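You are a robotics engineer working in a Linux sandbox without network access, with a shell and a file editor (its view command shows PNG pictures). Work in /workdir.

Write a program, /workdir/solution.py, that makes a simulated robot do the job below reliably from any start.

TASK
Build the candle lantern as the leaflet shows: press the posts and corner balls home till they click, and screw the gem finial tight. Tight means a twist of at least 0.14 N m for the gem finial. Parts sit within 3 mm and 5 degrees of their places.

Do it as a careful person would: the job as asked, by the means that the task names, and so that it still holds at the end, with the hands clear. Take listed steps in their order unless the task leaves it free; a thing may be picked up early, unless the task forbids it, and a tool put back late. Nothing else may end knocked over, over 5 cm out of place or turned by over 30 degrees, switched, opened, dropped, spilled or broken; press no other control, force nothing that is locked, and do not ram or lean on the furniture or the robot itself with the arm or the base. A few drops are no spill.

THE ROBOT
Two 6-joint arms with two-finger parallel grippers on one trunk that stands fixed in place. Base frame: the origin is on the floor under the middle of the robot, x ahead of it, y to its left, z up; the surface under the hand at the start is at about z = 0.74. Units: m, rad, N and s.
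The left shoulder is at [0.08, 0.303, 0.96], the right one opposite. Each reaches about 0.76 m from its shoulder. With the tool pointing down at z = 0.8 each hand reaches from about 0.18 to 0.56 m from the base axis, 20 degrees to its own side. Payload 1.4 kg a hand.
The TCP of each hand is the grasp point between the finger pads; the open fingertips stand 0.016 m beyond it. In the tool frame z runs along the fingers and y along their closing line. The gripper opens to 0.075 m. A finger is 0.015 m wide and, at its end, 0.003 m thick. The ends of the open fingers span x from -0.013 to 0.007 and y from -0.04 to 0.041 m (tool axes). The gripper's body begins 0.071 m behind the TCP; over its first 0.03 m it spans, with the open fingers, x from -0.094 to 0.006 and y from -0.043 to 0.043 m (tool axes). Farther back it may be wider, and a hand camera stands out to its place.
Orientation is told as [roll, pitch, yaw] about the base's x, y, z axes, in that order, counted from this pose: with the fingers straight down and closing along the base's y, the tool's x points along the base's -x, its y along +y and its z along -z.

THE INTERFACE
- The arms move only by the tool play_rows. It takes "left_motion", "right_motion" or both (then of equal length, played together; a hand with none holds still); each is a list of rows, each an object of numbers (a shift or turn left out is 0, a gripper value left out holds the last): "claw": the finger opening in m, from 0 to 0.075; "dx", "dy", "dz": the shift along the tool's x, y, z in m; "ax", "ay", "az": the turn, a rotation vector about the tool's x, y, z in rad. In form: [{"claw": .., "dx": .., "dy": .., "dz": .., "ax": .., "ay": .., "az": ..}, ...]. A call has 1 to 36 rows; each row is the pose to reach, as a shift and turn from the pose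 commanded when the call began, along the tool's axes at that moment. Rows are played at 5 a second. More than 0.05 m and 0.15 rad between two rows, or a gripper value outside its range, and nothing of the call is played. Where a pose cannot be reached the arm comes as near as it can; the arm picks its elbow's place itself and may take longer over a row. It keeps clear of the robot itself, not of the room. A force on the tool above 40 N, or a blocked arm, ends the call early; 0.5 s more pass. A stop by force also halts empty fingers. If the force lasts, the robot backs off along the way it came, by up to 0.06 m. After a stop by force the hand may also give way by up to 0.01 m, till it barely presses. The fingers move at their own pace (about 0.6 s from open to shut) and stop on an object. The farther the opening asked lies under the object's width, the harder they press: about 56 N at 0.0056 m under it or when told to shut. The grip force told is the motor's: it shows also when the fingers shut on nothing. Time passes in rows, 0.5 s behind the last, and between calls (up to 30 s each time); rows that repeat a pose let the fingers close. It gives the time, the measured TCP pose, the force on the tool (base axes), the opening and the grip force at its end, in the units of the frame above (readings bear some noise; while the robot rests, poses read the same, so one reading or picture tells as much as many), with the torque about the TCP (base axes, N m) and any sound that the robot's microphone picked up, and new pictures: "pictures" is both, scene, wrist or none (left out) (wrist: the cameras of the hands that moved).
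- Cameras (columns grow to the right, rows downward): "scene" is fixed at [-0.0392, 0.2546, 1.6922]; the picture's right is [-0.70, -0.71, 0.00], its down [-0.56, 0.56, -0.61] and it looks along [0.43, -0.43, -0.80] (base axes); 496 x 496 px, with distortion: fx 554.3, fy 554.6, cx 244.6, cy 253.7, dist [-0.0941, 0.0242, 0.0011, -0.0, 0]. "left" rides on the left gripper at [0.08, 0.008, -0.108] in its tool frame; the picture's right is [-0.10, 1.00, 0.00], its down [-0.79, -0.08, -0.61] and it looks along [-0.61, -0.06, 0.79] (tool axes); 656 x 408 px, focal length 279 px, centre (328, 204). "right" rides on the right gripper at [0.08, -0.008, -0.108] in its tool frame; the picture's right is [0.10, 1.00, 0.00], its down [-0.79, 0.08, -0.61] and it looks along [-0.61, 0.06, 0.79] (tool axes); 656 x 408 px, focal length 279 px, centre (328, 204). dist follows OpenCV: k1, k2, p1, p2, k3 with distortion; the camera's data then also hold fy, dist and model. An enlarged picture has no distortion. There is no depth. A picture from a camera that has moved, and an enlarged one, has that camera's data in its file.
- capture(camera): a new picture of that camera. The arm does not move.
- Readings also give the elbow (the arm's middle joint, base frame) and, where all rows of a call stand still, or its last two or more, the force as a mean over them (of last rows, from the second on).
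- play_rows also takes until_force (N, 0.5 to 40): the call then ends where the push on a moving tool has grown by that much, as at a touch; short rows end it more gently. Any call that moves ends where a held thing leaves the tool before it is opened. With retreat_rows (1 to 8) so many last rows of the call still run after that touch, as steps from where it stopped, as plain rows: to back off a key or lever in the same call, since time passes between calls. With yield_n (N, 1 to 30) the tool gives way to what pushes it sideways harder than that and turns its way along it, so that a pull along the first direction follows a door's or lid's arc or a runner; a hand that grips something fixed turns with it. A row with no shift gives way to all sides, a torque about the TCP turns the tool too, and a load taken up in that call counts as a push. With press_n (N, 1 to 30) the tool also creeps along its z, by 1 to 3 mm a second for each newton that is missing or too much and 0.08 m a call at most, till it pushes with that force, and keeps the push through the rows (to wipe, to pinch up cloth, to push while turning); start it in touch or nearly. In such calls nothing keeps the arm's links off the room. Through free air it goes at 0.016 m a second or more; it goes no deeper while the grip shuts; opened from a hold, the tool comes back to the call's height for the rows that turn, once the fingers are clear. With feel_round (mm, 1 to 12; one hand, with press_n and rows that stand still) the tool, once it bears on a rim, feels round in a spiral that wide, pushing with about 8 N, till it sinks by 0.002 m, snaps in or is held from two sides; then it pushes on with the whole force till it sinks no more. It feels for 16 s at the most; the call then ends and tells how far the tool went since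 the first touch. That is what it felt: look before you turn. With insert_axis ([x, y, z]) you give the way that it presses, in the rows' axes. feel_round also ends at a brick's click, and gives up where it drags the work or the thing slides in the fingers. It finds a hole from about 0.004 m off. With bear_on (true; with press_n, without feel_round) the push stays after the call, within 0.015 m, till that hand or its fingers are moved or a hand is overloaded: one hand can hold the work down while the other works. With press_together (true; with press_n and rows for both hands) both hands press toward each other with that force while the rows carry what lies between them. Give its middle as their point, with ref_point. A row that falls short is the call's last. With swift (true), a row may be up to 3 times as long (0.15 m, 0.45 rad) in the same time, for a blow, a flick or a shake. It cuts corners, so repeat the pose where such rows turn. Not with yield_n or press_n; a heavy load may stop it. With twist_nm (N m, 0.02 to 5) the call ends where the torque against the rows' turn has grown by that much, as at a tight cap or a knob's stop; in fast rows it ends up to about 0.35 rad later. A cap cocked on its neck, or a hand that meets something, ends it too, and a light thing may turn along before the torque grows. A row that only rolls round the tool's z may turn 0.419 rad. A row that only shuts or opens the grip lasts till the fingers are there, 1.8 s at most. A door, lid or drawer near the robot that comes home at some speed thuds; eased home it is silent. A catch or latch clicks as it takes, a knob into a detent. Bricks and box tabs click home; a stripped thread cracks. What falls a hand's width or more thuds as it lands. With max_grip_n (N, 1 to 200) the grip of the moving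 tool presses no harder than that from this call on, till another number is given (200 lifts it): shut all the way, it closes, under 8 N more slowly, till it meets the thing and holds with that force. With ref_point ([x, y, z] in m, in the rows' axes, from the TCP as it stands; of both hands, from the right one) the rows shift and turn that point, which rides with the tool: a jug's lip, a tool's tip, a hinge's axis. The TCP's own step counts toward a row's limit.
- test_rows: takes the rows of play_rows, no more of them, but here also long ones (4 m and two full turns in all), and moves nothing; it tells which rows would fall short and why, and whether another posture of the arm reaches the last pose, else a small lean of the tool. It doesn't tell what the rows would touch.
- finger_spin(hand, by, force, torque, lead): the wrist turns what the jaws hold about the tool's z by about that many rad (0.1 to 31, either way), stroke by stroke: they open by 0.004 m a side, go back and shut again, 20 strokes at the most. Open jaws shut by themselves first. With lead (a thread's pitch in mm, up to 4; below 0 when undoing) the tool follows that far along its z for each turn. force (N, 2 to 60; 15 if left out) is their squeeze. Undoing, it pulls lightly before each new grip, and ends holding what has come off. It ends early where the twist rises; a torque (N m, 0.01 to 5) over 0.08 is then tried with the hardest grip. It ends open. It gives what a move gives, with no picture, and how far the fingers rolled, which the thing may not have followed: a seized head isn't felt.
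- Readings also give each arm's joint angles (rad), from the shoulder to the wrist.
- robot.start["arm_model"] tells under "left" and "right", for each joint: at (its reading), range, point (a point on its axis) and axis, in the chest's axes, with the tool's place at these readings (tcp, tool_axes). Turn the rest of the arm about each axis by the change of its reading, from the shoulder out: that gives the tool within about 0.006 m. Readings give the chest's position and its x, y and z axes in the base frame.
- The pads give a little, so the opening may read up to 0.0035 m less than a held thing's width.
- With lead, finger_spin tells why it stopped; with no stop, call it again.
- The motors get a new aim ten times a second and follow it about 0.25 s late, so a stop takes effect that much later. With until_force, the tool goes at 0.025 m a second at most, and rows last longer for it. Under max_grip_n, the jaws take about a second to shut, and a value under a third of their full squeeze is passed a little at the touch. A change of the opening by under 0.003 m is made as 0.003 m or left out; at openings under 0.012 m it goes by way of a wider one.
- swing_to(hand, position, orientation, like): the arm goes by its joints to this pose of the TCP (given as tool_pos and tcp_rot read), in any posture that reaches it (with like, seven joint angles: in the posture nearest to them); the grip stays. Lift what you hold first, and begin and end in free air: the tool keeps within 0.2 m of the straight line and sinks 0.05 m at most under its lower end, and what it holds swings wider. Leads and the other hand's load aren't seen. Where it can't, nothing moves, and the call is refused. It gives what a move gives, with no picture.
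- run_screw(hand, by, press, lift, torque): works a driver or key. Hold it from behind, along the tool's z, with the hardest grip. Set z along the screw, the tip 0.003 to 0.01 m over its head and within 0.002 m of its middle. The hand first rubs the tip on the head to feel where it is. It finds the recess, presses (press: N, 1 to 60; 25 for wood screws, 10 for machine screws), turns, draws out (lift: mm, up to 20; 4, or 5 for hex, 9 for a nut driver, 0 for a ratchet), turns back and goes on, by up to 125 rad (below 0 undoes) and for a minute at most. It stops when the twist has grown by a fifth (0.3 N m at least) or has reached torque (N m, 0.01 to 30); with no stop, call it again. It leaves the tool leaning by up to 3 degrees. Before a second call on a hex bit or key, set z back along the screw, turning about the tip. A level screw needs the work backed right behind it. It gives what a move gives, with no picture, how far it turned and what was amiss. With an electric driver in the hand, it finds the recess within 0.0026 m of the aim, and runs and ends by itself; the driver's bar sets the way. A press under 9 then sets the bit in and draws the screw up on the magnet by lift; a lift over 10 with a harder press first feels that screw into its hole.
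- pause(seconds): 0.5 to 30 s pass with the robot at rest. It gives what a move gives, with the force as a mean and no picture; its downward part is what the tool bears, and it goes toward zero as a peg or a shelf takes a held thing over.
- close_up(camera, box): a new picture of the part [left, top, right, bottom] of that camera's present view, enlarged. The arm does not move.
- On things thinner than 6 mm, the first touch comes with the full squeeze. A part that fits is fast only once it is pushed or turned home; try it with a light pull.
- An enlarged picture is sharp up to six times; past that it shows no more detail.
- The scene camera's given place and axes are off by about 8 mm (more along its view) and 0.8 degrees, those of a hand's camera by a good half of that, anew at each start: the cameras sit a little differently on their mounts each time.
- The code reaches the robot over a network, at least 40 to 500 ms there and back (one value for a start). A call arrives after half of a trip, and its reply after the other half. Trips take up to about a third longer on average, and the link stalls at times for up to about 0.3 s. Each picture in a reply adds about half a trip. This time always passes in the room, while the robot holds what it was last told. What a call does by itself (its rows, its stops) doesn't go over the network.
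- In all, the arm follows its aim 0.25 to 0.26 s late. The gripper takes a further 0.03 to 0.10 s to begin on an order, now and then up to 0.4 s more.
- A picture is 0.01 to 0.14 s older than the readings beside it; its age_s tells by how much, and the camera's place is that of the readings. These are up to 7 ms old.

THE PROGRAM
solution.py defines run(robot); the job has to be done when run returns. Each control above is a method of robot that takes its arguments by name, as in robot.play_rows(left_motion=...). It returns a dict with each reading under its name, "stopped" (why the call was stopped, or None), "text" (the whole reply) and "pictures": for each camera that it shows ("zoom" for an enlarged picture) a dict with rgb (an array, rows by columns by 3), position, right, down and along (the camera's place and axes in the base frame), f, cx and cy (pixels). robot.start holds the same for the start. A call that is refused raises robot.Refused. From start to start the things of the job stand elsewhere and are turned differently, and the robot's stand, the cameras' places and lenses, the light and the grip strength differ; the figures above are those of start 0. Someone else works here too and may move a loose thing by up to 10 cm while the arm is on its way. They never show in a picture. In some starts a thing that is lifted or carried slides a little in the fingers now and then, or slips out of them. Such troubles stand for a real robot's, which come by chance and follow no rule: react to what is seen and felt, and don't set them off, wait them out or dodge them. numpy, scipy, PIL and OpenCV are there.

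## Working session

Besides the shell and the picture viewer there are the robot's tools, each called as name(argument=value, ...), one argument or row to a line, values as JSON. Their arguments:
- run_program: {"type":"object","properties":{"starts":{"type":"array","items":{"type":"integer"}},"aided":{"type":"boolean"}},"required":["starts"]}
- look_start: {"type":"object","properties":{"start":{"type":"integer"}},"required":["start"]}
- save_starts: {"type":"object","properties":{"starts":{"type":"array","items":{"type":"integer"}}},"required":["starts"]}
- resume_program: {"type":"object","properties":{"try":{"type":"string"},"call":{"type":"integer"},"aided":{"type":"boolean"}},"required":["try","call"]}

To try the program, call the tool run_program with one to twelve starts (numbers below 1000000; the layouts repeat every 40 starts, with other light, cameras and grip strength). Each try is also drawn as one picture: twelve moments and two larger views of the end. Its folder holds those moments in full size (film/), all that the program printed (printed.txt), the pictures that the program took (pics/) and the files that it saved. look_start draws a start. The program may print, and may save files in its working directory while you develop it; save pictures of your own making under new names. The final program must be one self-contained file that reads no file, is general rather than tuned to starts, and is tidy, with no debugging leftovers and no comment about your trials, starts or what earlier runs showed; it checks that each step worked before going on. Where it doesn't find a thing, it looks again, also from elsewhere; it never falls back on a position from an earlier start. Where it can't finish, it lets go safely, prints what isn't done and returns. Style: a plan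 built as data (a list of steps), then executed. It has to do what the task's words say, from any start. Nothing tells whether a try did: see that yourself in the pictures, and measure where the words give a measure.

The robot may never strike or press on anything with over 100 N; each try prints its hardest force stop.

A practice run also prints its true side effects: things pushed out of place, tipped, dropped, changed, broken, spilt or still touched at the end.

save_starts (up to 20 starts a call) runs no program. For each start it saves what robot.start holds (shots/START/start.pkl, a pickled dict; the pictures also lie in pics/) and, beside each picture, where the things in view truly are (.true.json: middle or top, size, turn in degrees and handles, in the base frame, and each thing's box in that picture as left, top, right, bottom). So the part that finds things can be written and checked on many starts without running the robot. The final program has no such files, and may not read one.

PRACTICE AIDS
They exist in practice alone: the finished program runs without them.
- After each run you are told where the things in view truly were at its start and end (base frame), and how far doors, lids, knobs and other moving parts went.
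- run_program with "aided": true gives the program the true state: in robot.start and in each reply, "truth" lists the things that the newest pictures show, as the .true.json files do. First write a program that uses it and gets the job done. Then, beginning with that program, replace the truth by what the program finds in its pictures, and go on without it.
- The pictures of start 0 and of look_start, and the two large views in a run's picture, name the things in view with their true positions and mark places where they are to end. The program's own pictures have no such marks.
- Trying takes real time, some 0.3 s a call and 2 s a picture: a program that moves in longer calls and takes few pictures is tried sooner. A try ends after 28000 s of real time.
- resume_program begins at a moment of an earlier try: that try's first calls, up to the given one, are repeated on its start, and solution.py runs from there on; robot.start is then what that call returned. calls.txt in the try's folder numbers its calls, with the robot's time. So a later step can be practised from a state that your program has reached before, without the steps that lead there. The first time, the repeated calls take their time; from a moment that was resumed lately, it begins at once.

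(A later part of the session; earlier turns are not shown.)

```bash
cd /workdir; cat src/j_grasps.py src/l_plan.py dev/hook.py dev/lg.sh dev/off.py dev/dry.py
```

```text
# ---------------------------------------------------------------------------
# Choosing grasps
# ---------------------------------------------------------------------------

GAPE = 13 * MM          # the fingers open this much wider than a part to take it
SLACK = 7 * MM          # and this much to let it go
HOVER = 18 * MM         # a part is brought this high over the mouth of its seat
HAND_OVER = 6.0         # what passing a part to the other hand costs
REGRASP = 4.0           # what standing it on the table to take it anew costs
FIRST_TURN = 40 * DEG
TIPS = 6 * MM           # the opening at which the fingertips press on a part
FINGERTIP = np.array([-0.5, 0, 15.7]) * MM


def standoff(kind, grasp):
    """How far back from a grasp the fingers are well clear of the part."""
    return float(np.clip(FINGER[0, 0] * MM - moved(inv(grasp), kind.corners)[:, 2].min() + 18 * MM, 35 * MM, 70 * MM))


def steepness(tools):
    return (np.arccos(np.clip(-tools[..., 2, 2], -1, 1)) / 0.65) ** 2


def spheres_at(opening):
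    return hand_spheres(round(min(opening, WIDEST) / MM))


def jaws(kind, gape):
    """Spheres for the hand, both while it holds a part and when it is opened by the gape."""
    shut = spheres_at(kind.width - MM)
    return np.vstack([spheres_at(kind.width + gape), shut[shut[:, 2] > 0]])


@functools.lru_cache(maxsize=None)
def awkwardness(kind):
    """The cost of each grasp by itself: only the fingers' pads may touch the part."""
    opening = round((kind.width + SLACK) / MM)
    spheres = hand_spheres(opening)
    free = [min((kind.shape.distance(moved(grasp, spheres[:, :3])) - spheres[:, 3]).min(),
                hand_hull(opening).distance(moved(inv(grasp), skin(kind))).min()) for grasp in kind.grasps]
    return np.where(np.array(free) > 0.3 * MM, kind.awkward, NEVER)


def crowding(kind, grasp, others):
    """The cost of a second hand at each of the other grasps while one holds the part; either may open and back off."""
    hull, facing = hand_hull(round(kind.width / MM - 1)), inv(grasp) @ others
    free = np.where(facing[:, 2, 2] < 0.4, 1.0, 0.0)
    for gape, back in ((-MM, 0), (GAPE, 0), (GAPE / 2, 0), (GAPE, 10 * MM)):
        spheres = (spheres_at(kind.width + gape) - (0, 0, back, 0)).astype(np.float32)
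        for ways in (facing, np.linalg.inv(facing)):
            clear = free > MM
            points = spheres[:, :3] @ ways[clear, :3, :3].transpose(0, 2, 1) + ways[clear, None, :3, 3]
            apart = hull.distance(points.reshape(-1, 3)).reshape(-1, len(spheres)) - spheres[:, 3]
            free[clear] = np.minimum(free[clear], apart.min(1))
    return np.where(free > MM, 14 * MM / (np.abs(free) + 0.5 * MM), NEVER)


@functools.lru_cache(maxsize=None)
def pair_costs(kind):
    """For each two grasps, the cost of passing the part from the first to the second."""
    usable = np.flatnonzero(awkwardness(kind) < NEVER)
    turns = kind.turns[::max(1, len(kind.turns) // 4)]
    costs = np.full((len(kind.grasps),) * 2, NEVER)
    for first in usable:
        seconds = usable[usable >= first]
        costs[first, seconds] = costs[seconds, first] = crowding(
            kind, kind.grasps[first], (turns[:, None] @ kind.grasps[seconds]).reshape(-1, 4, 4)).reshape(len(turns), -1).min(0)
    return costs + awkwardness(kind) + HAND_OVER


def pick_costs(room, arm, kind, place, gape=GAPE):
    """By turn and grasp, in a room without the part."""
    tools = place @ kind.turns[:, None] @ kind.grasps
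    blind = room.blind((backed(0.03)(tools) @ arm.camera.T)[..., :3, 3], tools[..., :3, 3])
    costs = room.costs(arm.chain, tools, jaws(kind, gape), [backed(0.05), lifted(0.035)])
    return costs + steepness(tools) + awkwardness(kind) + 4 * blind


def place_costs(room, arm, kind, seats, grasps):
    """By seat and grasp; the finial must also be turned a little at once, to take the thread."""
    tools = raised(seats, kind.drop)[:, None] @ grasps
    lifts = [lifted(kind.entry + HOVER), backed(0.035)]
    if kind is FINIAL:
        lifts.append(lambda T: swivelled(-FIRST_TURN, seats[0, :3, 3]) @ T)
    return room.costs(arm.chain, tools, jaws(kind, SLACK), lifts) + steepness(tools)


def stands(room, arms, front, kind, attitude):
    """A few poses on level, free ground, within easy reach, for a part that is turned like attitude."""
    T = pose(R=attitude[:3, :3]) @ pose(-kind.middle)
    points = moved(T, kind.corners)
    radius = np.linalg.norm(points[:, :2], axis=1).max()
    disc = np.array([turn(UP * 2.4 * k) @ X * radius * math.sqrt(k / 80) for k in range(81)])
    spots = TABLE_SPOTS[TABLE_SPOTS[:, 0] > max(front + radius + 0.03, 0.24)] * (1, 1, 0)
    ground = room.heights(spots[:, None] + disc)
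    spots[:, 2] = ground[:, 0, 0] - points[:, 2].min()
    level = (ground[..., 4].max(1) - ground[..., 0].min(1) < MM) & (ground[:, 0, 0] < TABLE + MAT + MM)
    costs = sum(((np.linalg.norm((spots - arm.chain.base)[:, :2], axis=1) - 0.32) / 0.12) ** 2 for arm in arms)
    costs, found = costs + 30 * (ground[..., -1].max(1) - ground[:, 0, 0]) + NEVER * ~level, []
    while len(found) < 4 and costs.min() < NEVER:
        found.append(pose(spots[costs.argmin()]) @ T)
        costs += NEVER * (np.linalg.norm(spots - spots[costs.argmin()], axis=1) < 0.07)
    return found


def pokes(room, arm, top):
    """Choices for pressing down on a point with the tips of the empty fingers."""
    ways = itertools.product(np.arange(24) * 15 * DEG, np.arange(-3, 4) * 10 * DEG)
    tools = np.array([tool_pose(top, yaw, tilt) @ pose(-FINGERTIP) for yaw, tilt in ways])
    costs = room.costs(arm.chain, raised(tools, 5 * MM), spheres_at(TIPS), [lifted(0.03)]) + 3 * steepness(tools)
    return [Choice(cost, arm, [raised(T, 0.03), T], None) for cost, T in zip(costs, tools)]


def strokes(room, arm, part):
    """Choices of a grasp from which a part can be turned clockwise, and of how far."""
    kind, notch = part.kind, 15 * DEG
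    grasps = np.array([yawed(-k * notch) for k in range(24)])[:, None] @ kind.grasps
    tools = part.pose() @ grasps
    costs = room.costs(arm.chain, tools, jaws(kind, GAPE), [backed(0.04)]) + steepness(tools) + awkwardness(kind)
    found = []
    for first, grasp in itertools.product(range(0, 24, 24 // kind.spins), range(len(kind.grasps))):
        way = np.roll(costs[:, grasp], -first)[:17]
        for count in range(2, np.argmax(np.r_[way, NEVER] >= NEVER)):
            poses = np.roll(tools[:, grasp], -first, axis=0)[:count + 1]
            found.append(Choice(way[:count + 1].mean() - 0.4 * count, arm, poses, (grasps[first, grasp], count * notch)))
    return found


def meetings(room, giver, taker, options, costs, rng):
    """Choices of a place in the air where the taker can come to one of the options."""
    part, count = giver.held, 8000
    places = np.tile(np.eye(4), (count, 1, 1))
    places[:, :3, :3] = Rotation.random(count, rng).as_matrix()
    places[:, :3, 3] = rng.uniform((0.24, -0.14, 0.93), (0.44, 0.14, 1.1), (count, 3))
    tools = places @ pose(-part.kind.pad)
    keep = (giver.chain.solve(tools)[1] > 0.15) & (tools[:, 2, 2] < 0.3)
    places, best = tools[keep] @ part.T, np.argsort(costs)[:40]
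    best = best[costs[best] < NEVER]
    reached = np.minimum(*(taker.chain.solve(way(places[:, None] @ options[best]))[1] for way in (backed(0), backed(0.045))))
    rough = np.where(reached > 0.12, costs[best] + 0.012 / np.maximum(reached, 0.1) ** 2 + 4 * places[:, 2:3, 3], NEVER)
    where, which = np.unravel_index(np.argsort(rough, axis=None)[:min(400, (rough < NEVER).sum())], rough.shape)
    total = (costs[best[which]] + room.costs(giver.chain, places[where] @ inv(part.T), giver.spheres(), least=15 * MM)
             + room.costs(taker.chain, places[where] @ options[best[which]], spheres_at(part.kind.width + GAPE),
                          [backed(0.045)], 15 * MM))
    return [Choice(cost, giver, [places[at] @ inv(part.T)], options[best[k]]) for cost, at, k in zip(total, where, which)]


def lookouts(rooms, arm, points, facing, screen, rng):
    """Tool poses from which the arm's camera sees the points, if it can along facing and past the screen (shape,
    pose), the best first."""
    count, camera, middle = 6000, arm.camera, points.mean(0)
    spots = camera.lens.rays(rng.uniform((90, 70), (570, 320), (count, 2))) * rng.uniform(0.19, 0.36, (count, 1))
    tools = np.tile(np.eye(4), (count, 1, 1))
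    tools[:, :3, :3] = Rotation.from_euler("xyz", rng.uniform((-0.9, -1.7, -3.2), (0.9, 1.7, 3.2), (count, 3))).as_matrix() @ FINGERS_DOWN
    tools[:, :3, 3] = middle - np.einsum("nij,nj->ni", tools[:, :3, :3], moved(camera.T, spots))
    tools = tools[(arm.chain.solve(tools)[1] > 0.15) & (np.minimum(tools, tools @ camera.T)[:, 0, 3] > 0.14)]
    eyes = (tools @ camera.T)[:, :3, 3]
    costs = (12 * (1 - camera.covers(tools, points).mean(1)) + 6 * (1 - np.abs(unit(eyes - middle) @ facing))
             + 8 * np.linalg.norm(eyes - middle, axis=1) + 6 * rooms[0].blind(eyes, middle))
    best = np.argsort(costs)[:150]
    costs = costs[best] + sum(room.costs(arm.chain, tools[best], spheres_at(14 * MM), least=19 * MM) for room in rooms) / 2
    shape, place = screen
    costs += [6 * shape.hides(moved(inv(place), eye), moved(inv(place), points)).mean() for eye in eyes[best]]
    log("LOOKOUTS", len(tools), np.sort(costs)[:4])
    return [tools[best[k]] for k in np.argsort(costs)[:6] if costs[k] < 14]


# ---------------------------------------------------------------------------
# The plan
# ---------------------------------------------------------------------------

Step = collections.namedtuple("Step", "name skill kind mate seat within pushes guide", defaults=(None, None, None, MM, (), None))


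def seat_at(x, y, z, quarter=0):
    return pose(np.array([x, y, z]) * MM, QUARTERS[quarter])


FAR_TO_NEAR = {"far left": (1, 1), "far right": (1, -1), "near left": (-1, 1), "near right": (-1, -1)}
PLAN = [
    Step("plinth within reach", Builder.bring_near, PLINTH, within=4 * MM),
    Step("cup in the ring", Builder.assemble, CUP, "plinth", seat_at(0, 0, 20)),
    Step("candle in the cup", Builder.assemble, CANDLE, "cup", seat_at(0, 0, 4)),
    *(Step(f"{corner} post", Builder.assemble, POST, "plinth", seat_at(50 * x, 50 * y, 20), pushes=(18, 26, 32))
      for corner, (x, y) in FAR_TO_NEAR.items()),
    Step("mirror pane at the back", Builder.assemble, MIRROR, "plinth", seat_at(50, 0, 20, 1), guide=POST),
    Step("left lattice pane", Builder.assemble, PANE, "plinth", seat_at(0, 50, 20), guide=POST),
    Step("right lattice pane", Builder.assemble, PANE, "plinth", seat_at(0, -50, 20), guide=POST),
    Step("front lattice pane", Builder.assemble, PANE, "plinth", seat_at(-50, 0, 20, 1), guide=POST),
    Step("top frame", Builder.assemble, FRAME, "plinth", seat_at(0, 0, 120), guide=POST),
    *(Step(f"{corner} ball", Builder.assemble, BALL, "frame", seat_at(53 * x, 53 * y, 22.3), pushes=(12, 20, 28))
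      for corner, (x, y) in FAR_TO_NEAR.items()),
    Step("roof", Builder.assemble, ROOF, "frame", seat_at(0, 0, 14.3)),
    Step("gem finial on its stud", Builder.assemble, FINIAL, "roof", raised(seat_at(0, 0, 37.5), THREAD), 0.7 * MM),
    Step("gem finial screwed tight", Builder.tighten, FINIAL, "roof", seat_at(0, 0, 37.5), 0.7 * MM),
]
HIGH_SEATS = [(step.kind, step.seat) for step in PLAN if step.kind in (MIRROR, PANE)] + [(FINIAL, seat_at(0, 0, 178))]
MOVES, SETBACKS = 70, 12    # the most that one step may take


def carry_out(builder, step):
    """Works on a step until it reports that it is done; after a setback it looks again and goes on from there."""
    setbacks, builder.shunned = [], []
    for _ in range(MOVES):
        missing = builder.missing()
        try:
            builder.search(missing)
            if step.skill(builder, step):
                return
        except (Trouble, builder.robot.Refused) as trouble:
            log("TROUBLE", step.name, ":", trouble)
            setbacks += [str(trouble)] * (4 if builder.missing() and missing else 1)
            builder.shunned += [builder.aim] if builder.aim else []
            if len(setbacks) >= SETBACKS:
                break
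    raise Trouble(setbacks[-1] if setbacks else "it does not come to an end")


def withdraw(builder):
    """Puts down what the hands hold and takes them away from the work."""
    for arm in builder.arms * 2:
        try:
            if arm.held:
                builder.put_down(arm)
            builder.park(arm)
        except (Trouble, builder.robot.Refused) as trouble:
            print(f"While clearing the {arm.name} hand: {trouble}.")


def run(robot):
    builder = Builder(robot)
    left = list(PLAN)
    try:
        while left:
            carry_out(builder, left[0])
            left.pop(0)
    except Trouble as trouble:
        print(f"Stopped at '{left[0].name}': {trouble}.")
    withdraw(builder)
    print("Not done: " + "; ".join(step.name for step in left) + "." if left else "The lantern is built.")

# ======================= development hook =======================
import pickle,time,io,sys,os,traceback
np.set_printoptions(suppress=True,linewidth=200,precision=2)
U=np.array([MM]*3+[DEG]*3)
LOG=open('log.txt','w');STATE=dict(n=0,pic=0,t=0);T00=time.process_time()
def log(*a):print('[%d %.0f %.0fs]'%(STATE['n'],STATE['t'],time.process_time()-T00),*a,file=LOG,flush=True)
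def brief(r):
    o=[]
    for h in('left','right'):
        if STATE.get('hand')in(h,'both') and h+'_force' in r:o.append('F%s T%s w%.1f'%(np.round(r[h+'_force'],0),np.round(r[h+'_torque'],2),r[h+'_opening']*1e3))
    ex={k:v for k,v in r.items() if not k.startswith(('left','right','chest')) and k not in('text','t','pictures','truth') and v}
    return ' '.join(o)+' '+(str(ex) if ex else '')
class Spy:
    def __init__(s,r):s.r=r;s.start=r.start;s.Refused=r.Refused
    def __getattr__(s,n):
        f=getattr(s.r,n)
        def g(**k):
            STATE['n']+=1;r=f(**k);STATE['t']=r.get('t',STATE['t']);STATE['hand']=k.get('hand') or ('left' if 'left_motion' in k else 'right')
            if r.get('truth'):STATE['truth']=r['truth']
            if n=='test_rows':
                if 'every row is in reach' not in r['text']:log('test_rows',r['text'][:260].replace('\n',' '))
            elif n not in('capture','close_up'):
                rows=k.get('left_motion')or k.get('right_motion')or[]
                log(n,STATE['hand'][0],len(rows),np.array([rows[-1].get(x,0) for x in ROW_KEYS])/U if rows else'',{a:b for a,b in k.items() if'motion'not in a}or'',brief(r))
                if set(k)&{'press_n','twist_nm','by'} or r.get('stopped'):log('   TEXT',' | '.join(l for l in r['text'].split('\n') if not l.startswith(('left','right','chest','t:')))[:500])
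            return r
        return g
def overlay(S,camera,pic,body,fit,tag):
    if not SAVE:return
    im=(255*(pic.rgb[:,:,::-1]/255.)**.85).astype(np.uint8)
    if fit.T is not None:
        o=Outline(pic,camera,body.shape,fit.T,STATE['screens'],1200)
        for u in o.pixels:cv2.circle(im,tuple(np.int32(u*16)),9,(0,0,255),-1,cv2.LINE_AA,4)
    cv2.putText(im,tag,(4,400),0,.55,(0,255,0),2)
    os.makedirs('o',exist_ok=True);cv2.imwrite('o/%04d_%s.jpg'%(STATE['n'],getattr(body,'name','').replace(' ','')),im,[cv2.IMWRITE_JPEG_QUALITY,85])
SAVE=True
def wrap(cls,name):
    f=getattr(cls,name)
    def d(g):setattr(cls,name,lambda *a,**k:g(f,*a,**k));return g
    return d
@wrap(Station,'screens')
def _(f,*a,**k):STATE['screens']=f(*a,**k);return STATE['screens']
@wrap(Station,'measure')
def _(f,S,camera,pictures,body,*a,**k):
    C=camera.pose();before=inv(C)@body.pose();r=f(S,camera,pictures,body,*a,**k);fit=S.fit
    d=gap(C@inv(camera.pose())@body.pose(),C@before)/U
    log('  measure',camera.name[0],body.name,r,'sup %.2f seen %.2f surp %.0f'%(fit.support,fit.seen,getattr(fit,'surprise',-1)),'moved',np.round(d,1),'z%.1f'%(pictures.f/279))
    if r is not None:overlay(S,C,pictures,body,fit,'%d %s %.2f'%(STATE['n'],body.name,fit.support))
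    return r
@wrap(Station,'examine')
def _(f,S,camera,wide,body,guess):
    fit,T,pic=f(S,camera,wide,body,guess)
    log('  examine',body.name,'sup %.2f seen %.2f col %.2f'%(fit.support,fit.seen,fit.colour),np.round(moved(fit.T,body.kind.middle),3),'tilt %.0f/%.0f'%(tilt_of(fit.T)/DEG,tilt_of(T)/DEG))
    overlay(S,camera.pose(),S.picture,body,fit,'%d ?%s %.2f c%.2f'%(STATE['n'],body.name,fit.support,fit.colour))
    return fit,T,pic
KINDS={n:v for n,v in globals().items() if isinstance(v,Kind)}
def report(S):
    for b in S.located():
        T=b.pose();log('   ',b.name,getattr(b.parent,'name','room'),np.round(moved(T,b.kind.middle)*1e3,1),'yaw %.0f tilt %.0f'%(yaw_of(T)/DEG,tilt_of(T)/DEG))
def checkpoint(S,tag):
    class P(pickle.Pickler):
        def persistent_id(s,o):
            if isinstance(o,Spy):return'robot'
            if isinstance(o,Kind):return[n for n,v in KINDS.items() if v is o][0]
            if isinstance(o,type) and globals().get(o.__name__)is o and o.__module__==Station.__module__:return o.__name__
    keep={k:S.__dict__.pop(k) for k in('fit','picture') if k in S.__dict__}
    with open('ck%04d.pkl'%STATE['n'],'wb') as f:P(f).dump((S,STATE['n']))
    S.__dict__.update(keep);log('CHECKPOINT',tag)
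def restore(robot,path):
    class Un(pickle.Unpickler):
        def persistent_load(s,i):return robot if i=='robot' else globals()[i]
    S,STATE['n']=Un(open(path,'rb')).load();return S
#!/bin/bash
# lg.sh RUN START [from] [to] [grep -v pattern]
f=/workdir/runs/$(printf %03d $1)_start$2/log.txt; [ -f $f ] || f=$(ls /workdir/runs/$(printf %03d $1)_*/log.txt | head -1)
awk -v a=${3:-0} -v b=${4:-99999} '{if(substr($1,1,1)=="["){n=substr($1,2)+0} if(n>=a&&n<=b)print}' $f | sed -E 's/^\[([0-9]+) [0-9]+ [0-9]+s\]/\1/; s/ +/ /g; s/play_rows/pl/; s/measure/m/' | grep -Ev "${5:-^$}" | cut -c1-${W:-170}
# offline loader with checkpoints
import os,pickle,glob,json,time
os.chdir('/workdir/tmp')
for f in sorted(glob.glob('/workdir/src/*.py'))+['/workdir/dev/hook.py']:exec(compile(open(f).read(),f,'exec'))
def ck(run,start,n=None):
    fs=sorted(glob.glob('/workdir/runs/%03d_start%d/ck*.pkl'%(run,start)))
    f=fs[-1] if n is None else [x for x in fs if int(x[-8:-4])==n][0]
    return restore(None,f)
def runpic(run,name):
    f=glob.glob('/workdir/runs/%03d_*%s/pics/%s*.json'%(run[0],'start%d'%run[1],name))
    f=[x for x in f if 'true' not in x][0];d=json.load(open(f));d['rgb']=cv2.imread(f[:-5]+'.png')[:,:,::-1];return d
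def callpic(run,start,n):
    d='/workdir/runs/%03d_start%d/'%(run,start)
    calls=[l.split() for l in open(d+'calls.txt') if l[0].isdigit()]
    ns=[int(c[0]) for c in calls if c[3] in('capture','close_up')]
    fs=sorted((f for f in glob.glob(d+'pics/*.png') if not os.path.basename(f).startswith('000')),key=lambda f:int(os.path.basename(f).split('_')[0]))
    f=fs[ns.index(n)-len(ns)];j=json.load(open(f[:-4]+'.json'));j['rgb']=cv2.imread(f)[:,:,::-1];return j
# dry run of the grasp planning on a checkpoint
exec(open('/workdir/dev/off.py').read())
def log(*a):print('    ',*a)
Arm.reaches=lambda s,p:True
def _travel(S,arm,T,claw=None):arm.sense(arm.chain.tool(arm.joints_for(T)[0]))
Station.travel=_travel
def take(S,arm,part,grasp,gape=0):
    if part.parent in S.arms:part.parent.held=None
    S.travel(arm,raised(part.pose()@grasp,.04));part.put(arm,inv(grasp),IN_SEAT,IN_SEAT);arm.held=part;arm.opening=part.kind.width
Handler.pick=take;Handler.check_hold=lambda *a:None
def _ho(S,giver,options,costs):
    g=S.meet(giver,options,costs);part=giver.held;rel=part.T@g
    print('     hand-over: hole in taker',inv(g)[:3,2],'rel z',rel[:3,2],'rel y',rel[:3,1],'at',part.pose()[:3,3]);take(S,S.other(giver),part,g)
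Handler.hand_over=_ho
def _pd(S,arm,choices=None):
    part=arm.held;kind=part.kind
    choices=choices or S.ways_down(arm,[(p,f) for a,f in((kind.rests[0],0),(part.pose(),20)) for p in stands(S.room(),[arm],S.front,kind,a)])
    c=S.choose(choices);print('     put down at',c.details[:3,3],'tilt %.0f'%(tilt_of(c.details)/DEG),'cost %.1f'%c.cost);arm.held=None;part.put(S.belief,c.details,IN_SEAT)
Handler.put_down=_pd
def dry(S,part,there):
    t=time.process_time();kind=part.kind
    S.__dict__.setdefault('front',S.rack.T[0,3]-.19);S.shunned=[]
    for k in range(7):
        arm=next((a for a in S.arms if a.held),None)
        try:
            if not arm:S.fetch([part],there);continue
            c=place_costs(S.room(),arm,kind,there@kind.turns,inv(part.T)[None])[:,0]
            if not(c.min()>REGRASP+3 and S.regrasp(arm,there,c.min())):
                print('     PLACE',arm.name,'%.1f'%c.min(),'%.1fs'%(time.process_time()-t));arm.held=None;return True
        except Trouble as e:print('     TROUBLE',e);break
    for a in S.arms:a.held=None
```

```bash
cd /workdir; sed -n 1,270p src/k_skills.py
```

```text
# ---------------------------------------------------------------------------
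# Handling the parts
# ---------------------------------------------------------------------------

class Handler(Station):
    def steer(self, arm, goal, point=(0, 0, 0), within=(1, 1, 2), stride=8 * MM, hop=0):
        """Brings the tool to a pose in free air, till a point that rides with it is within so many mm of its place, and
        tells how far off it is. With a hop it comes from above, so that the joints need not reverse to go on down."""
        aim = goal
        for attempt in range(4):
            if arm.glide(aim, stride, [raised(aim, hop)] if hop else []):
                raise Trouble(f"the {arm.name} hand was stopped ({arm.reply['stopped']})")
            miss = moved(goal, point) - moved(arm.pose(), point)
            close = np.abs(miss) < np.array(within) * MM
            if close.all() or np.linalg.norm(miss) > (8 if attempt else 13) * MM:
                break
            aim = pose(-miss * np.where(close, 1, 0.15)) @ goal
        return miss

    def approach(self, arm, part, grasp, gape):
        """Comes up to a part with open fingers, looking on the way."""
        planned, far = part.pose() @ grasp, standoff(part.kind, grasp)
        self.travel(arm, backed(far)(planned), min(part.kind.width + gape, WIDEST))
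        if part.parent is self.rack:
            self.look(arm, [self.rack])
        for distance in (far - 14 * MM, 0):
            seen = self.look(arm, [part], [arm])[part]
            shift = gap(part.pose() @ grasp, planned)
            if not seen and part.parent not in self.arms:
                arm.glide(backed(far)(planned))
                self.lose(part)
            if part.kind is BALL and np.linalg.norm(shift[3:]) > 5 * DEG:
                grasp = inv(part.pose()) @ pose(part.pose()[:3, 3], planned[:3, :3]) @ pose(-BALL.pad)
                shift = gap(part.pose() @ grasp, planned)
            if np.linalg.norm(shift[:3]) > 15 * MM or np.linalg.norm(shift[3:]) > 14 * DEG:
                arm.glide(backed(far)(planned))
                raise Trouble(f"the {part.name} lies otherwise than it seemed")
            within = (1.5, 1.5, 7) if distance else (0.8, 0.8, 1) if part.parent in self.arms else (1.2, 1.2, 1.5)
            miss = self.steer(arm, backed(distance)(part.pose() @ grasp), within=within)
        if np.linalg.norm(miss) > 5 * MM or miss @ planned[:3, 2] > max(2.5 * MM, FINGER[0, 0] * MM - part.kind.pad[2] - 4 * MM):
            arm.glide(backed(far)(planned))
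            raise Trouble(f"the fingers do not get round the {part.name}")
        return grasp

    def close(self, arm, part, grasp):
        """Shuts the fingers on a part, which they centre and square up between them."""
        kind = part.kind
        widest = (part.parent.opening if part.parent in self.arms else kind.width) + MM
        arm.grip(0)
        if not kind.narrowest < arm.opening < widest:
            arm.grip(kind.width + GAPE)
            arm.glide(backed(standoff(kind, grasp))(arm.pose()))
            part.loosen(4 * part.play)
            raise Trouble(f"the fingers did not get hold of the {part.name}")
        pinch = grasp @ pose(kind.pad)
        step = gap(inv(arm.pose()) @ part.pose() @ pinch, pose(kind.pad)) * (1, 0, 1, kind is BALL, 1, kind is BALL)
        T = nudged(pose(kind.pad), step) @ inv(pinch)
        lever = carry(pose(kind.pad), T)
        cov, play = (lever @ spread(np.array(shifts) * MM, np.array(turns) * DEG) @ lever.T for shifts, turns in (
            ((1.2, 0.3, 1.2), (8, 8, 8) if kind is BALL else (1, 2.5, 1)), ((1.5, 0.2, 1.5), (0.7, 3, 0.7))))
        part.put(arm, T, cov, play)
        arm.held = part

    def check_hold(self, arm, viewer=None):
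        """Looks at what the hand holds: it may have slid in the fingers, or out of them."""
        part, viewer = arm.held, viewer or arm
        part.loosen(0.05 * part.play)
        if arm.opening < 0.75 * part.kind.narrowest:
            self.lose(part)
        seen = self.look(viewer, [part])[part]
        if not seen and (viewer is arm or seen is not None):
            part.loosen(16 * part.play)
            self.look(viewer, [part])

    def pick(self, arm, part, grasp, gape):
        height = max(0.035, part.kind.entry + HOVER) if part.parent is self.plinth else 0.035
        self.close(arm, part, self.approach(arm, part, grasp, gape))
        arm.glide(raised(arm.pose(), height), 6 * MM)
        self.check_hold(arm)

    def let_go(self, arm, gape=SLACK):
        """Opens the fingers and draws the hand back from the part."""
        part = arm.held
        distance, arm.held = standoff(part.kind, inv(part.T)), None
        arm.grip(part.kind.width + gape)
        way = -arm.pose()[:3, 2] + (UP if gape == SLACK else 0)
        arm.glide(pose(unit(way) * distance) @ arm.pose(), 8 * MM)

    def ways_down(self, arm, places):
        """Choices for setting the held part down at one of the (pose, further cost) pairs, turned in any way."""
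        room, part, choices = self.room(), arm.held, []
        count = 1 if part.kind is PLINTH else 24
        for place, further in places:
            turned = np.array([swivelled(k * 15 * DEG, moved(place, part.kind.middle)) @ place for k in range(count)])
            costs = place_costs(room, arm, part.kind, turned, inv(part.T)[None])[:, 0] + further
            choices += [Choice(cost, arm, [raised(T, 0.03) @ inv(part.T), T @ inv(part.T)], T) for cost, T in zip(costs, turned)]
        return choices

    def put_down(self, arm, choices=None):
        """Sets the held part on free ground: unless told where, as it rests best if the hand allows, else as it is held."""
        part, kind = arm.held, arm.held.kind
        choices = choices or self.ways_down(arm, [
            (place, further) for attitude, further in ((kind.rests[0], 0), (part.pose(), 20))
            for place in stands(self.room(), [arm], self.front, kind, attitude)])
        choice = self.choose(choices)
        if not choice:
            raise Trouble(f"there is no place to put the {part.name} down")
        self.travel(arm, choice.tools[0])
        self.check_hold(arm)
        self.steer(arm, raised(choice.details, 0.012) @ inv(part.T), part.T[:3, 3], (4, 4, 4))
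        arm.glide(raised(choice.details, -2.5 * MM) @ inv(part.T), 4 * MM, touching=True)
        there = part.pose()
        self.let_go(arm)
        part.put(self.belief, pose(np.r_[there[:2, 3], choice.details[2, 3]], choice.details[:3, :3]),
                 spread(3 * MM, 4 * DEG), spread(2.5 * MM, 3 * DEG))
        return self.look(arm, [part])[part] or self.lose(part)

    def meet(self, giver, options, costs):
        """Brings the held part to where the other hand can come to one of the options, and tells which."""
        choice = self.choose(meetings(self.room(), giver, self.other(giver), options, costs, self.rng), 10)
        if not choice:
            raise Trouble(f"the hands cannot meet at the {giver.held.name}")
        self.travel(giver, choice.tools[0])
        self.check_hold(giver)
        return choice.details

    def offers(self, giver, values):
        """The grasps in which the other hand could take the held part, and the cost of going on in that way."""
        part, kind = giver.held, giver.held.kind
        square = yawed(0 if kind.spins else math.atan2(*part.T[1, :2]))
        options = (inv(square) @ kind.turns[:, None] @ kind.grasps).reshape(-1, 4, 4)
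        costs = np.tile(values + awkwardness(kind) + HAND_OVER, len(kind.turns))
        usable = costs < NEVER
        costs[usable] += crowding(kind, inv(part.T), options[usable])
        return options, costs

    def hand_over(self, giver, options, costs):
        """Passes the held part to the other hand."""
        taker, part, kind = self.other(giver), giver.held, giver.held.kind
        grasp = self.meet(giver, options, costs)
        grasp = self.approach(taker, part, grasp, GAPE)
        distance = standoff(kind, inv(part.T))
        self.close(taker, part, grasp)
        giver.held = None
        giver.grip(kind.width + GAPE)
        giver.glide(backed(distance)(giver.pose()), 8 * MM)
        self.look(giver, [part])
        self.check_hold(taker)

    def inspect(self, arm):
        """Shows the underside of the held part to the other hand's camera."""
        viewer, part = self.other(arm), arm.held
        ways = itertools.product(np.arange(0, 2 * math.pi, 0.5), (0.45, 0.65))
        options = np.array([backed(0.04)(tool_pose((0, 0, 0), yaw, math.pi - tilt)) for yaw, tilt in ways])
        option = self.meet(arm, options, crowding(part.kind, inv(part.T), options))
        self.travel(viewer, part.pose() @ option, 30 * MM)
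        self.look(viewer, [part])
        if self.unsure(part):
            raise Trouble(f"the hole of the {part.name} does not show")

    def unsure(self, ball):
        """Whether it is still open which way the hole of a held ball points."""
        across = ball.pose()[:3, :2]
        return np.trace(across.T @ self.belief.relation(ball, ball.parent)[1][3:, 3:] @ across) > (4 * DEG) ** 2

    def routes(self, kind, seat, without, roundabout=True):
        """For each arm and grasp, the cost of getting a part into its seat from there; roundabout, also by way of the
        table or the other hand. Gives also the places on the table, each with the cost of going on from there."""
        room, places = self.room(without=without), []
        own = values = {arm: place_costs(room, arm, kind, seat @ kind.turns, kind.grasps).min(0) for arm in self.arms}
        if roundabout:
            for place in stands(room, self.arms, self.front, kind, np.eye(4)) if kind.stands and kind is not PLINTH else ():
                places.append((place, REGRASP + min((pick_costs(room, arm, kind, place) + own[arm]).min() for arm in self.arms)))
            own = values = {arm: np.min([own[arm]] + [place_costs(room, arm, kind, place @ kind.turns, kind.grasps).min(0) + further
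                                                      for place, further in places], axis=0) for arm in self.arms}
            for _ in range(2):
                values = {arm: np.minimum(own[arm], (pair_costs(kind) + values[self.other(arm)]).min(1)) for arm in self.arms}
        return values, places

    def fetch(self, parts, seat):
        """Picks up the one of the parts that is easiest to bring into the seat."""
        kind = parts[0].kind
        for part in parts:
            self.settle(part)
        for roundabout, gapes, most in ((False, [GAPE], REGRASP + 6), (True, [GAPE], 30), (True, [GAPE, SLACK], NEVER)):
            values, choices = self.routes(kind, seat, parts, roundabout)[0], []
            for part, gape in itertools.product(parts, gapes):
                room, T = self.room(without=[part]), part.pose()
                for arm in self.arms:
                    costs = pick_costs(room, arm, kind, T, gape) + np.minimum(values[arm], 60) + 3 * (gape < GAPE)
                    for k, g in zip(*np.unravel_index(np.argsort(costs, axis=None)[:150], costs.shape)):
                        grasp = kind.turns[k] @ kind.grasps[g]
                        choices.append(Choice(costs[k, g], arm, [backed(standoff(kind, grasp))(T @ grasp), T @ grasp], (part, grasp, gape)))
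            choice = self.choose([choice for choice in choices if choice.cost < most])
            if choice:
                log("FETCH", choice.details[0].name, choice.arm.name, "cost %.1f" % choice.cost, "tilt %.0f" % (math.acos(-choice.tools[1][2, 2]) / DEG), choice.details[1][:3, 3] / MM)
                return self.pick(choice.arm, *choice.details)
        raise Trouble(f"no hand can take the {parts[0].name}")

    def regrasp(self, arm, seat, direct):
        """Passes the held part on, or stands it on the table, if that costs less than going to the seat as it is held."""
        values, places = self.routes(arm.held.kind, seat, ())
        options, costs = self.offers(arm, values[self.other(arm)])
        ways = self.ways_down(arm, places)
        down = min([way.cost for way in ways], default=NEVER)
        log("REGRASP direct %.1f down %.1f over %.1f" % (direct, down, costs.min()), arm.held.T[:3, 2])
        if direct <= min(down, costs.min(), NEVER - 1):
            return False
        if costs.min() < min(down, NEVER):
            self.hand_over(arm, options, costs)
        else:
            self.put_down(arm, ways if down < NEVER else None)
        return True


# ---------------------------------------------------------------------------
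# Putting the lantern together
# ---------------------------------------------------------------------------

THREAD, PITCH = 6 * MM, 1 * MM      # of the stud that takes the finial
TWIST = 0.17                        # N m; tight is 0.14


class Fitting:
    """A part in a hand, the seat that it is to go into, and the bodies beside the seat that guide it."""

    def __init__(self, arm, mate, seat, guides=()):
        self.arm, self.part, self.mate, self.seat, self.guides = arm, arm.held, mate, seat, list(guides)
        self.viewers = [arm]

    def tool(self, height, aside=(0, 0)):
        """The tool pose that has the part so high over its seat."""
        return pose(np.r_[aside, height]) @ self.mate.pose() @ self.seat @ inv(self.part.T)

    def miss(self):
        """How far the part is from its seat, as shift and turn."""
        return gap(self.part.pose(), self.mate.pose() @ self.seat)

    def point(self):
        return self.part.T[:3, 3]


class Builder(Handler):
    def __init__(self, robot):
        super().__init__(robot)
        self.seated, self.clicked, self.target, self.bearing, self.resisted = {}, set(), None, 4.0, False

    def watch(self, fitting):
        """Has the free hand's camera look on from the side."""
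        arm, part, entry = fitting.arm, fitting.part, fitting.part.kind.entry
        viewer = self.other(arm)
        points = np.vstack([moved(fitting.tool(height) @ part.T, skin(part.kind)[:8]) for height in (entry + 6 * MM, entry / 2)])
        rooms = [self.room(viewer, other_at=fitting.tool(height)) for height in (entry + HOVER, 0)]
        facing = part.pose()[:3, 1] if part.kind.deep else unit(arm.pose()[:3, 1] * (1, 1, 0))
        for T in lookouts(rooms, viewer, points, facing, (arm.shape, arm.pose()), self.rng):
            if viewer.reaches([T]):
                self.travel(viewer, T, None if viewer.opening < 20 * MM else 14 * MM)
                self.aim = arm.chain, arm.pose()
                return fitting.viewers.append(viewer)

    def survey(self, fitting):
        """Looks how the held part stands to its seat; tells whether the seat is still there."""
        mate, seen = fitting.mate, []
        self.check_hold(fitting.arm)
        for viewer in fitting.viewers if mate is not self.belief else ():
            seen.append(self.look(viewer, [mate], *([guide] for guide in fitting.guides))[mate])
            if viewer is not fitting.arm:
                self.check_hold(fitting.arm, viewer)
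```

```bash
cd /workdir; sed -n 271,490p src/k_skills.py
```

```text
        return any(seen) or False not in seen

    def line_up(self, fitting, step, aside):
        """Brings the part just over its seat, by eye."""
        arm, within = fitting.arm, 0.7 * step.within / MM
        for attempt in range(4):
            if not self.survey(fitting):
                arm.glide(raised(arm.pose(), 0.02))
                self.lose(fitting.mate.root())
            miss = fitting.miss() - np.r_[aside, step.kind.entry, 0, 0, 0]
            log("ALIGN", miss / U)
            if np.linalg.norm(miss[:2]) > 20 * MM:
                raise Trouble(f"the seat for the {fitting.part.name} has moved")
            if attempt and np.linalg.norm(miss[:2]) < step.within and np.linalg.norm(miss[3:]) < 1.2 * DEG:
                return
            self.steer(arm, fitting.tool(step.kind.entry + 6 * MM, aside), fitting.point(), (within, within, 4), 5 * MM, 9 * MM)

    def lower(self, fitting, height, aside):
        """Takes the part down to a height over its seat, or till it bears; tells how high it then is."""
        arm = fitting.arm
        for _ in range(20):
            before = fitting.miss()[2]
            goal = max(height, before - np.clip(12 * arm.give(fitting.point()), 10 * MM, 24 * MM))
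            arm.glide(fitting.tool(goal, aside), 5 * MM, touching=True)
            if goal == height or before - fitting.miss()[2] < 3 * MM:
                break
        if fitting.miss()[2] > height + 3 * MM:
            arm.press(7, fitting.point())
        log("DOWN", fitting.miss() / U)
        return fitting.miss()[2]

    def insert(self, fitting, step):
        """Takes the part into the mouth of its seat, trying a little aside where it stands on the rim."""
        entry = step.kind.entry
        for attempt in range(7):
            aside = turn(UP * 2.4 * attempt)[:2, 0] * min(max(attempt - 2, 0), 3) * 0.6 * MM
            if len(fitting.viewers) == 1 and attempt == (0 if step.kind.deep else 2):
                self.watch(fitting)
            self.line_up(fitting, step, aside)
            if self.lower(fitting, max(entry - 9 * MM, -2 * MM), aside) < max(entry - 3.5 * MM, entry / 2):
                return
            self.survey(fitting)
            fitting.arm.glide(fitting.tool(entry + 12 * MM), 5 * MM)
        raise Trouble(f"the {fitting.part.name} does not go in")

    def set_in(self, fitting, step):
        """Takes the part all the way down, and presses it home if it is one that clicks."""
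        arm, kind = fitting.arm, step.kind
        for height in (0.6 * kind.entry, 0.2 * kind.entry, -2 * MM, -2 * MM) if kind.deep else (-2 * MM,):
            if fitting.miss()[2] > max(height, 0) + 2 * MM:
                if kind.deep:
                    self.survey(fitting)
                self.lower(fitting, height, fitting.miss()[:2] * (not kind.deep))
        for force in step.pushes:
            if not arm.clicked and fitting.miss()[2] < 6 * MM and force * arm.give(fitting.point()) < 0.06:
                arm.press(force, fitting.point())
                log("PUSHED", force, fitting.miss() / U, arm.clicked)
        self.survey(fitting)
        log("IN", fitting.miss() / U)
        if not (arm.clicked or kind.deep) and fitting.miss()[2] > (4.8 if step.pushes else 2.8) * MM:
            fitting.part.loosen(spread(0, 8 * DEG) if kind is BALL else fitting.part.play)
            raise Trouble(f"the {fitting.part.name} does not go home")
        if kind is FINIAL:
            arm.swivel(-FIRST_TURN, 0.1, self.bearing, fitting.point(), TWIST)
            fitting.seat = fitting.seat @ yawed(fitting.miss()[5])

    def release(self, fitting, fast):
        """Lets the part go and looks whether it sits in its seat, unless it is fast there."""
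        arm, part, mate = fitting.arm, fitting.part, fitting.mate
        self.let_go(arm)
        if mate is self.belief:
            part.put(mate, fitting.seat, 2 * ON_TABLE, ON_TABLE)
            return self.look(arm, [part])[part] or self.lose(part)
        part.put(mate, fitting.seat, IN_SEAT if fast else spread(1.2 * MM, 1.5 * DEG), IN_SEAT)
        mate.root().loosen(0.1 * ON_TABLE)
        seen = [self.look(viewer, [mate], [part])[part] for viewer in fitting.viewers]
        log("SEATED", seen, fitting.miss() / U)
        if False in seen and not any(seen) and not fast:
            self.lose(part)
        if not fast and (np.linalg.norm(fitting.miss()[:3]) > 4.5 * MM or tilt_of(inv(fitting.seat) @ part.T) > 7 * DEG):
            raise Trouble(f"the {part.name} does not sit in its seat")
        part.expect(mate, fitting.seat, [0.5 * MM] * 3 + [DEG, DEG, 1 if part.kind is FINIAL else DEG])

    def fit_in(self, step, mate, seat):
        """One move towards getting a part into a seat; tells whether it is in."""
        kind, there = step.kind, mate.pose() @ seat
        arm = next((arm for arm in self.arms if arm.held), None)
        if not arm:
            loose = [body for body in self.located() if body.kind is kind and body not in self.seated.values()]
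            self.fetch([body for body in loose if body.parent is mate is not self.belief] or loose, there)
            return False
        self.check_hold(arm)
        costs = place_costs(self.room(), arm, kind, there @ kind.turns, inv(arm.held.T)[None])[:, 0]
        log("PLACE costs", np.sort(costs)[:3])
        if costs.min() > REGRASP + 3 and self.regrasp(arm, there, costs.min()):
            return False
        if kind is BALL and self.unsure(arm.held):
            self.inspect(arm)
            log("INSPECT", arm.held.T[:3, 2])
            return False
        guides = [body for body in self.located() if body.parent is mate and body.kind is step.guide
                  and np.linalg.norm((body.T - seat)[:2, 3]) < 0.08]
        fittings = [Fitting(arm, mate, seat @ T, guides) for T in kind.turns]
        choice = self.choose([Choice(cost, arm, [fitting.tool(kind.entry + HOVER), fitting.tool(0)], fitting)
                              for cost, fitting in zip(costs, fittings)])
        if not choice:
            self.regrasp(arm, there, NEVER)
            raise Trouble(f"the {fittings[0].part.name} cannot be brought to its seat as it was held")
        fitting = choice.details
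        self.travel(arm, choice.tools[0])
        arm.clicked = False
        try:
            self.insert(fitting, step)
            self.set_in(fitting, step)
        except (Trouble, self.robot.Refused):
            if not (arm.held and arm.clicked):
                arm.glide(raised(arm.pose(), max(0, choice.tools[0][2, 3] - arm.pose()[2, 3])), 6 * MM)
                raise
        if arm.clicked:
            self.clicked.add(fitting.part)
        self.release(fitting, fitting.part in self.clicked)
        self.seated[step.name] = fitting.part
        return True

    def press_home(self, step):
        """Presses with the fingertips on a part that sits in its seat, till it clicks."""
        part = self.seated[step.name]
        top = UP * part.kind.corners[:, 2].max()
        choice = self.choose([choice for arm in self.arms for choice in pokes(self.room(), arm, moved(part.pose(), top))])
        if not choice:
            raise Trouble(f"no hand can press on the {part.name}")
        arm, tool = choice.arm, pose(R=choice.tools[1][:3, :3]) @ pose(-FINGERTIP)
        self.travel(arm, choice.tools[0], TIPS)
        for height in (16 * MM, 5 * MM):
            if self.look(arm, [part.parent], [part])[part] is False:
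                del self.seated[step.name]
                self.lose(part)
            self.steer(arm, pose(moved(part.pose(), top) + UP * height) @ tool, FINGERTIP, (0.8, 0.8, 4), 5 * MM, 9 * MM)
        arm.clicked = False
        arm.glide(pose(moved(part.pose(), top) - UP * 3 * MM) @ tool, 4 * MM, touching=True)
        for force in step.pushes[1:]:
            if not arm.clicked:
                arm.press(force, FINGERTIP)
                log("POKED", force, (moved(arm.pose(), FINGERTIP) - moved(part.pose(), top)) / MM, arm.clicked)
        arm.glide(raised(arm.pose(), 0.03), 6 * MM)
        if not arm.clicked:
            del self.seated[step.name]
            raise Trouble(f"the {part.name} does not click")
        self.clicked.add(part)

    def assemble(self, step):
        """One move towards having a part in its seat, and clicked home if it is one that clicks."""
        if step.name not in self.seated:
            self.fit_in(step, self.bodies[step.mate], step.seat)
        elif step.pushes:
            self.press_home(step)
        return step.name in self.seated and (not step.pushes or self.seated[step.name] in self.clicked)

    def tighten(self, step):
        """One stroke on the finial; tells whether it is down on the roof and tight."""
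        finial, roof = self.bodies["finial"], self.bodies[step.mate]
        if finial.parent is not roof:
            self.seated = {name: part for name, part in self.seated.items() if part is not finial}
            self.fit_in(step, roof, raised(step.seat, THREAD))
            return False
        room = self.room(without=[finial])
        choice = self.choose([choice for arm in self.arms for choice in strokes(room, arm, finial)])
        if not choice:
            raise Trouble("no hand can turn the finial")
        grasp, angle = choice.details
        self.close(choice.arm, finial, self.approach(choice.arm, finial, grasp, GAPE))
        fitting = Fitting(choice.arm, roof, step.seat)
        tight = self.turn_down(fitting, angle)
        fitting.seat = raised(step.seat, np.clip(fitting.miss()[2], 0, THREAD)) @ yawed(fitting.miss()[5])
        self.release(fitting, True)
        return tight

    def turn_down(self, fitting, angle):
        """Turns the held finial. Near the end it goes in short pieces, and bears harder if the lantern goes along.
        It is tight when it is down, has met the twist, and meets it again as soon as it is turned on."""
        arm, roof = fitting.arm, fitting.mate
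        while angle > 20 * DEG:
            free = (fitting.miss()[2] - 0.9 * MM) / PITCH * 2 * math.pi
            piece, before = min(angle, max(free, 45 * DEG)), roof.pose()
            met, turned = arm.swivel(-piece, 0.12 if free > piece / 2 else 0.06, self.bearing, fitting.point(), TWIST)
            self.plinth.loosen(spread(0, (0, 0, 4 * DEG)))
            self.look(arm, [fitting.part], [roof])
            log("TURNED", met, turned / DEG, fitting.miss() / U, "roof %.1f" % (gap(roof.pose(), before)[5] / DEG), arm.clicked)
            angle += turned
            again, self.resisted = self.resisted, met
            if met and again and abs(turned) < 15 * DEG:
                return fitting.miss()[2] < 1.2 * MM
            if gap(roof.pose(), before)[5] < -6 * DEG:
                self.bearing = min(self.bearing + 6, 22)
        return False

    def work_place(self):
        """The place for the plinth at which upright hands reach over the whole lantern with most ease."""
        here = pose(self.plinth.pose()[:3, 3] * (1, 1, 0) + TABLE * UP, yawed(yaw_of(self.plinth.pose()))[:3, :3])
        moves = np.array([(0, 0, 0)] + list(itertools.product(np.arange(0.31, 0.46, 0.01) - here[0, 3],
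                                                              np.arange(-0.1, 0.101, 0.01), np.arange(-2, 3) * 12 * DEG)))
        places = np.array([nudged(here, np.r_[x, y, 0, 0, 0, yaw]) for x, y, yaw in moves])
        foot = np.array(list(itertools.product(*[np.linspace(-0.07, 0.07, 8)] * 2, (0,))))
        ground = self.room(without=[self.plinth]).heights(foot @ places[:, :3, :3].transpose(0, 2, 1) + places[:, None, :3, 3])
        overhang = self.front - (foot @ places[:, 0, :3].T + places[:, 0, 3]).min(0)
        costs = np.where((ground[..., 4].max(1) > TABLE + MM) | (overhang > 0), NEVER, 5 + 25 * np.linalg.norm(moves * (1, 1, 0.1), axis=1))
        costs[0] = 0
        for kind, seat in HIGH_SEATS:
            tools = places[:, None] @ raised(seat, kind.entry + HOVER) @ kind.turns @ tool_pose((0, 0, kind.top))
            source = next(body for body in self.located() if body.kind is kind).pose()[:3, 3]
            costs += np.min([np.minimum(0.012 / np.maximum(arm.chain.solve(tools)[1].max(1), 0.001) ** 2, 25)
                             + 3 * (np.linalg.norm((source - arm.chain.base)[:2]) > 0.47) for arm in self.arms], axis=0)
        log("WORK PLACE", moves[costs.argmin()], "cost %.1f, staying %.1f" % (costs.min(), costs[0]))
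        return places[costs.argmin()] if costs.argmin() else None

    def bring_near(self, step):
        """Moves the plinth only if the hands would not reach well over it where it stands."""
        if self.plinth.parent is self.belief:
            self.target = self.work_place()
        return self.target is None or self.fit_in(step, self.belief, self.target)
```

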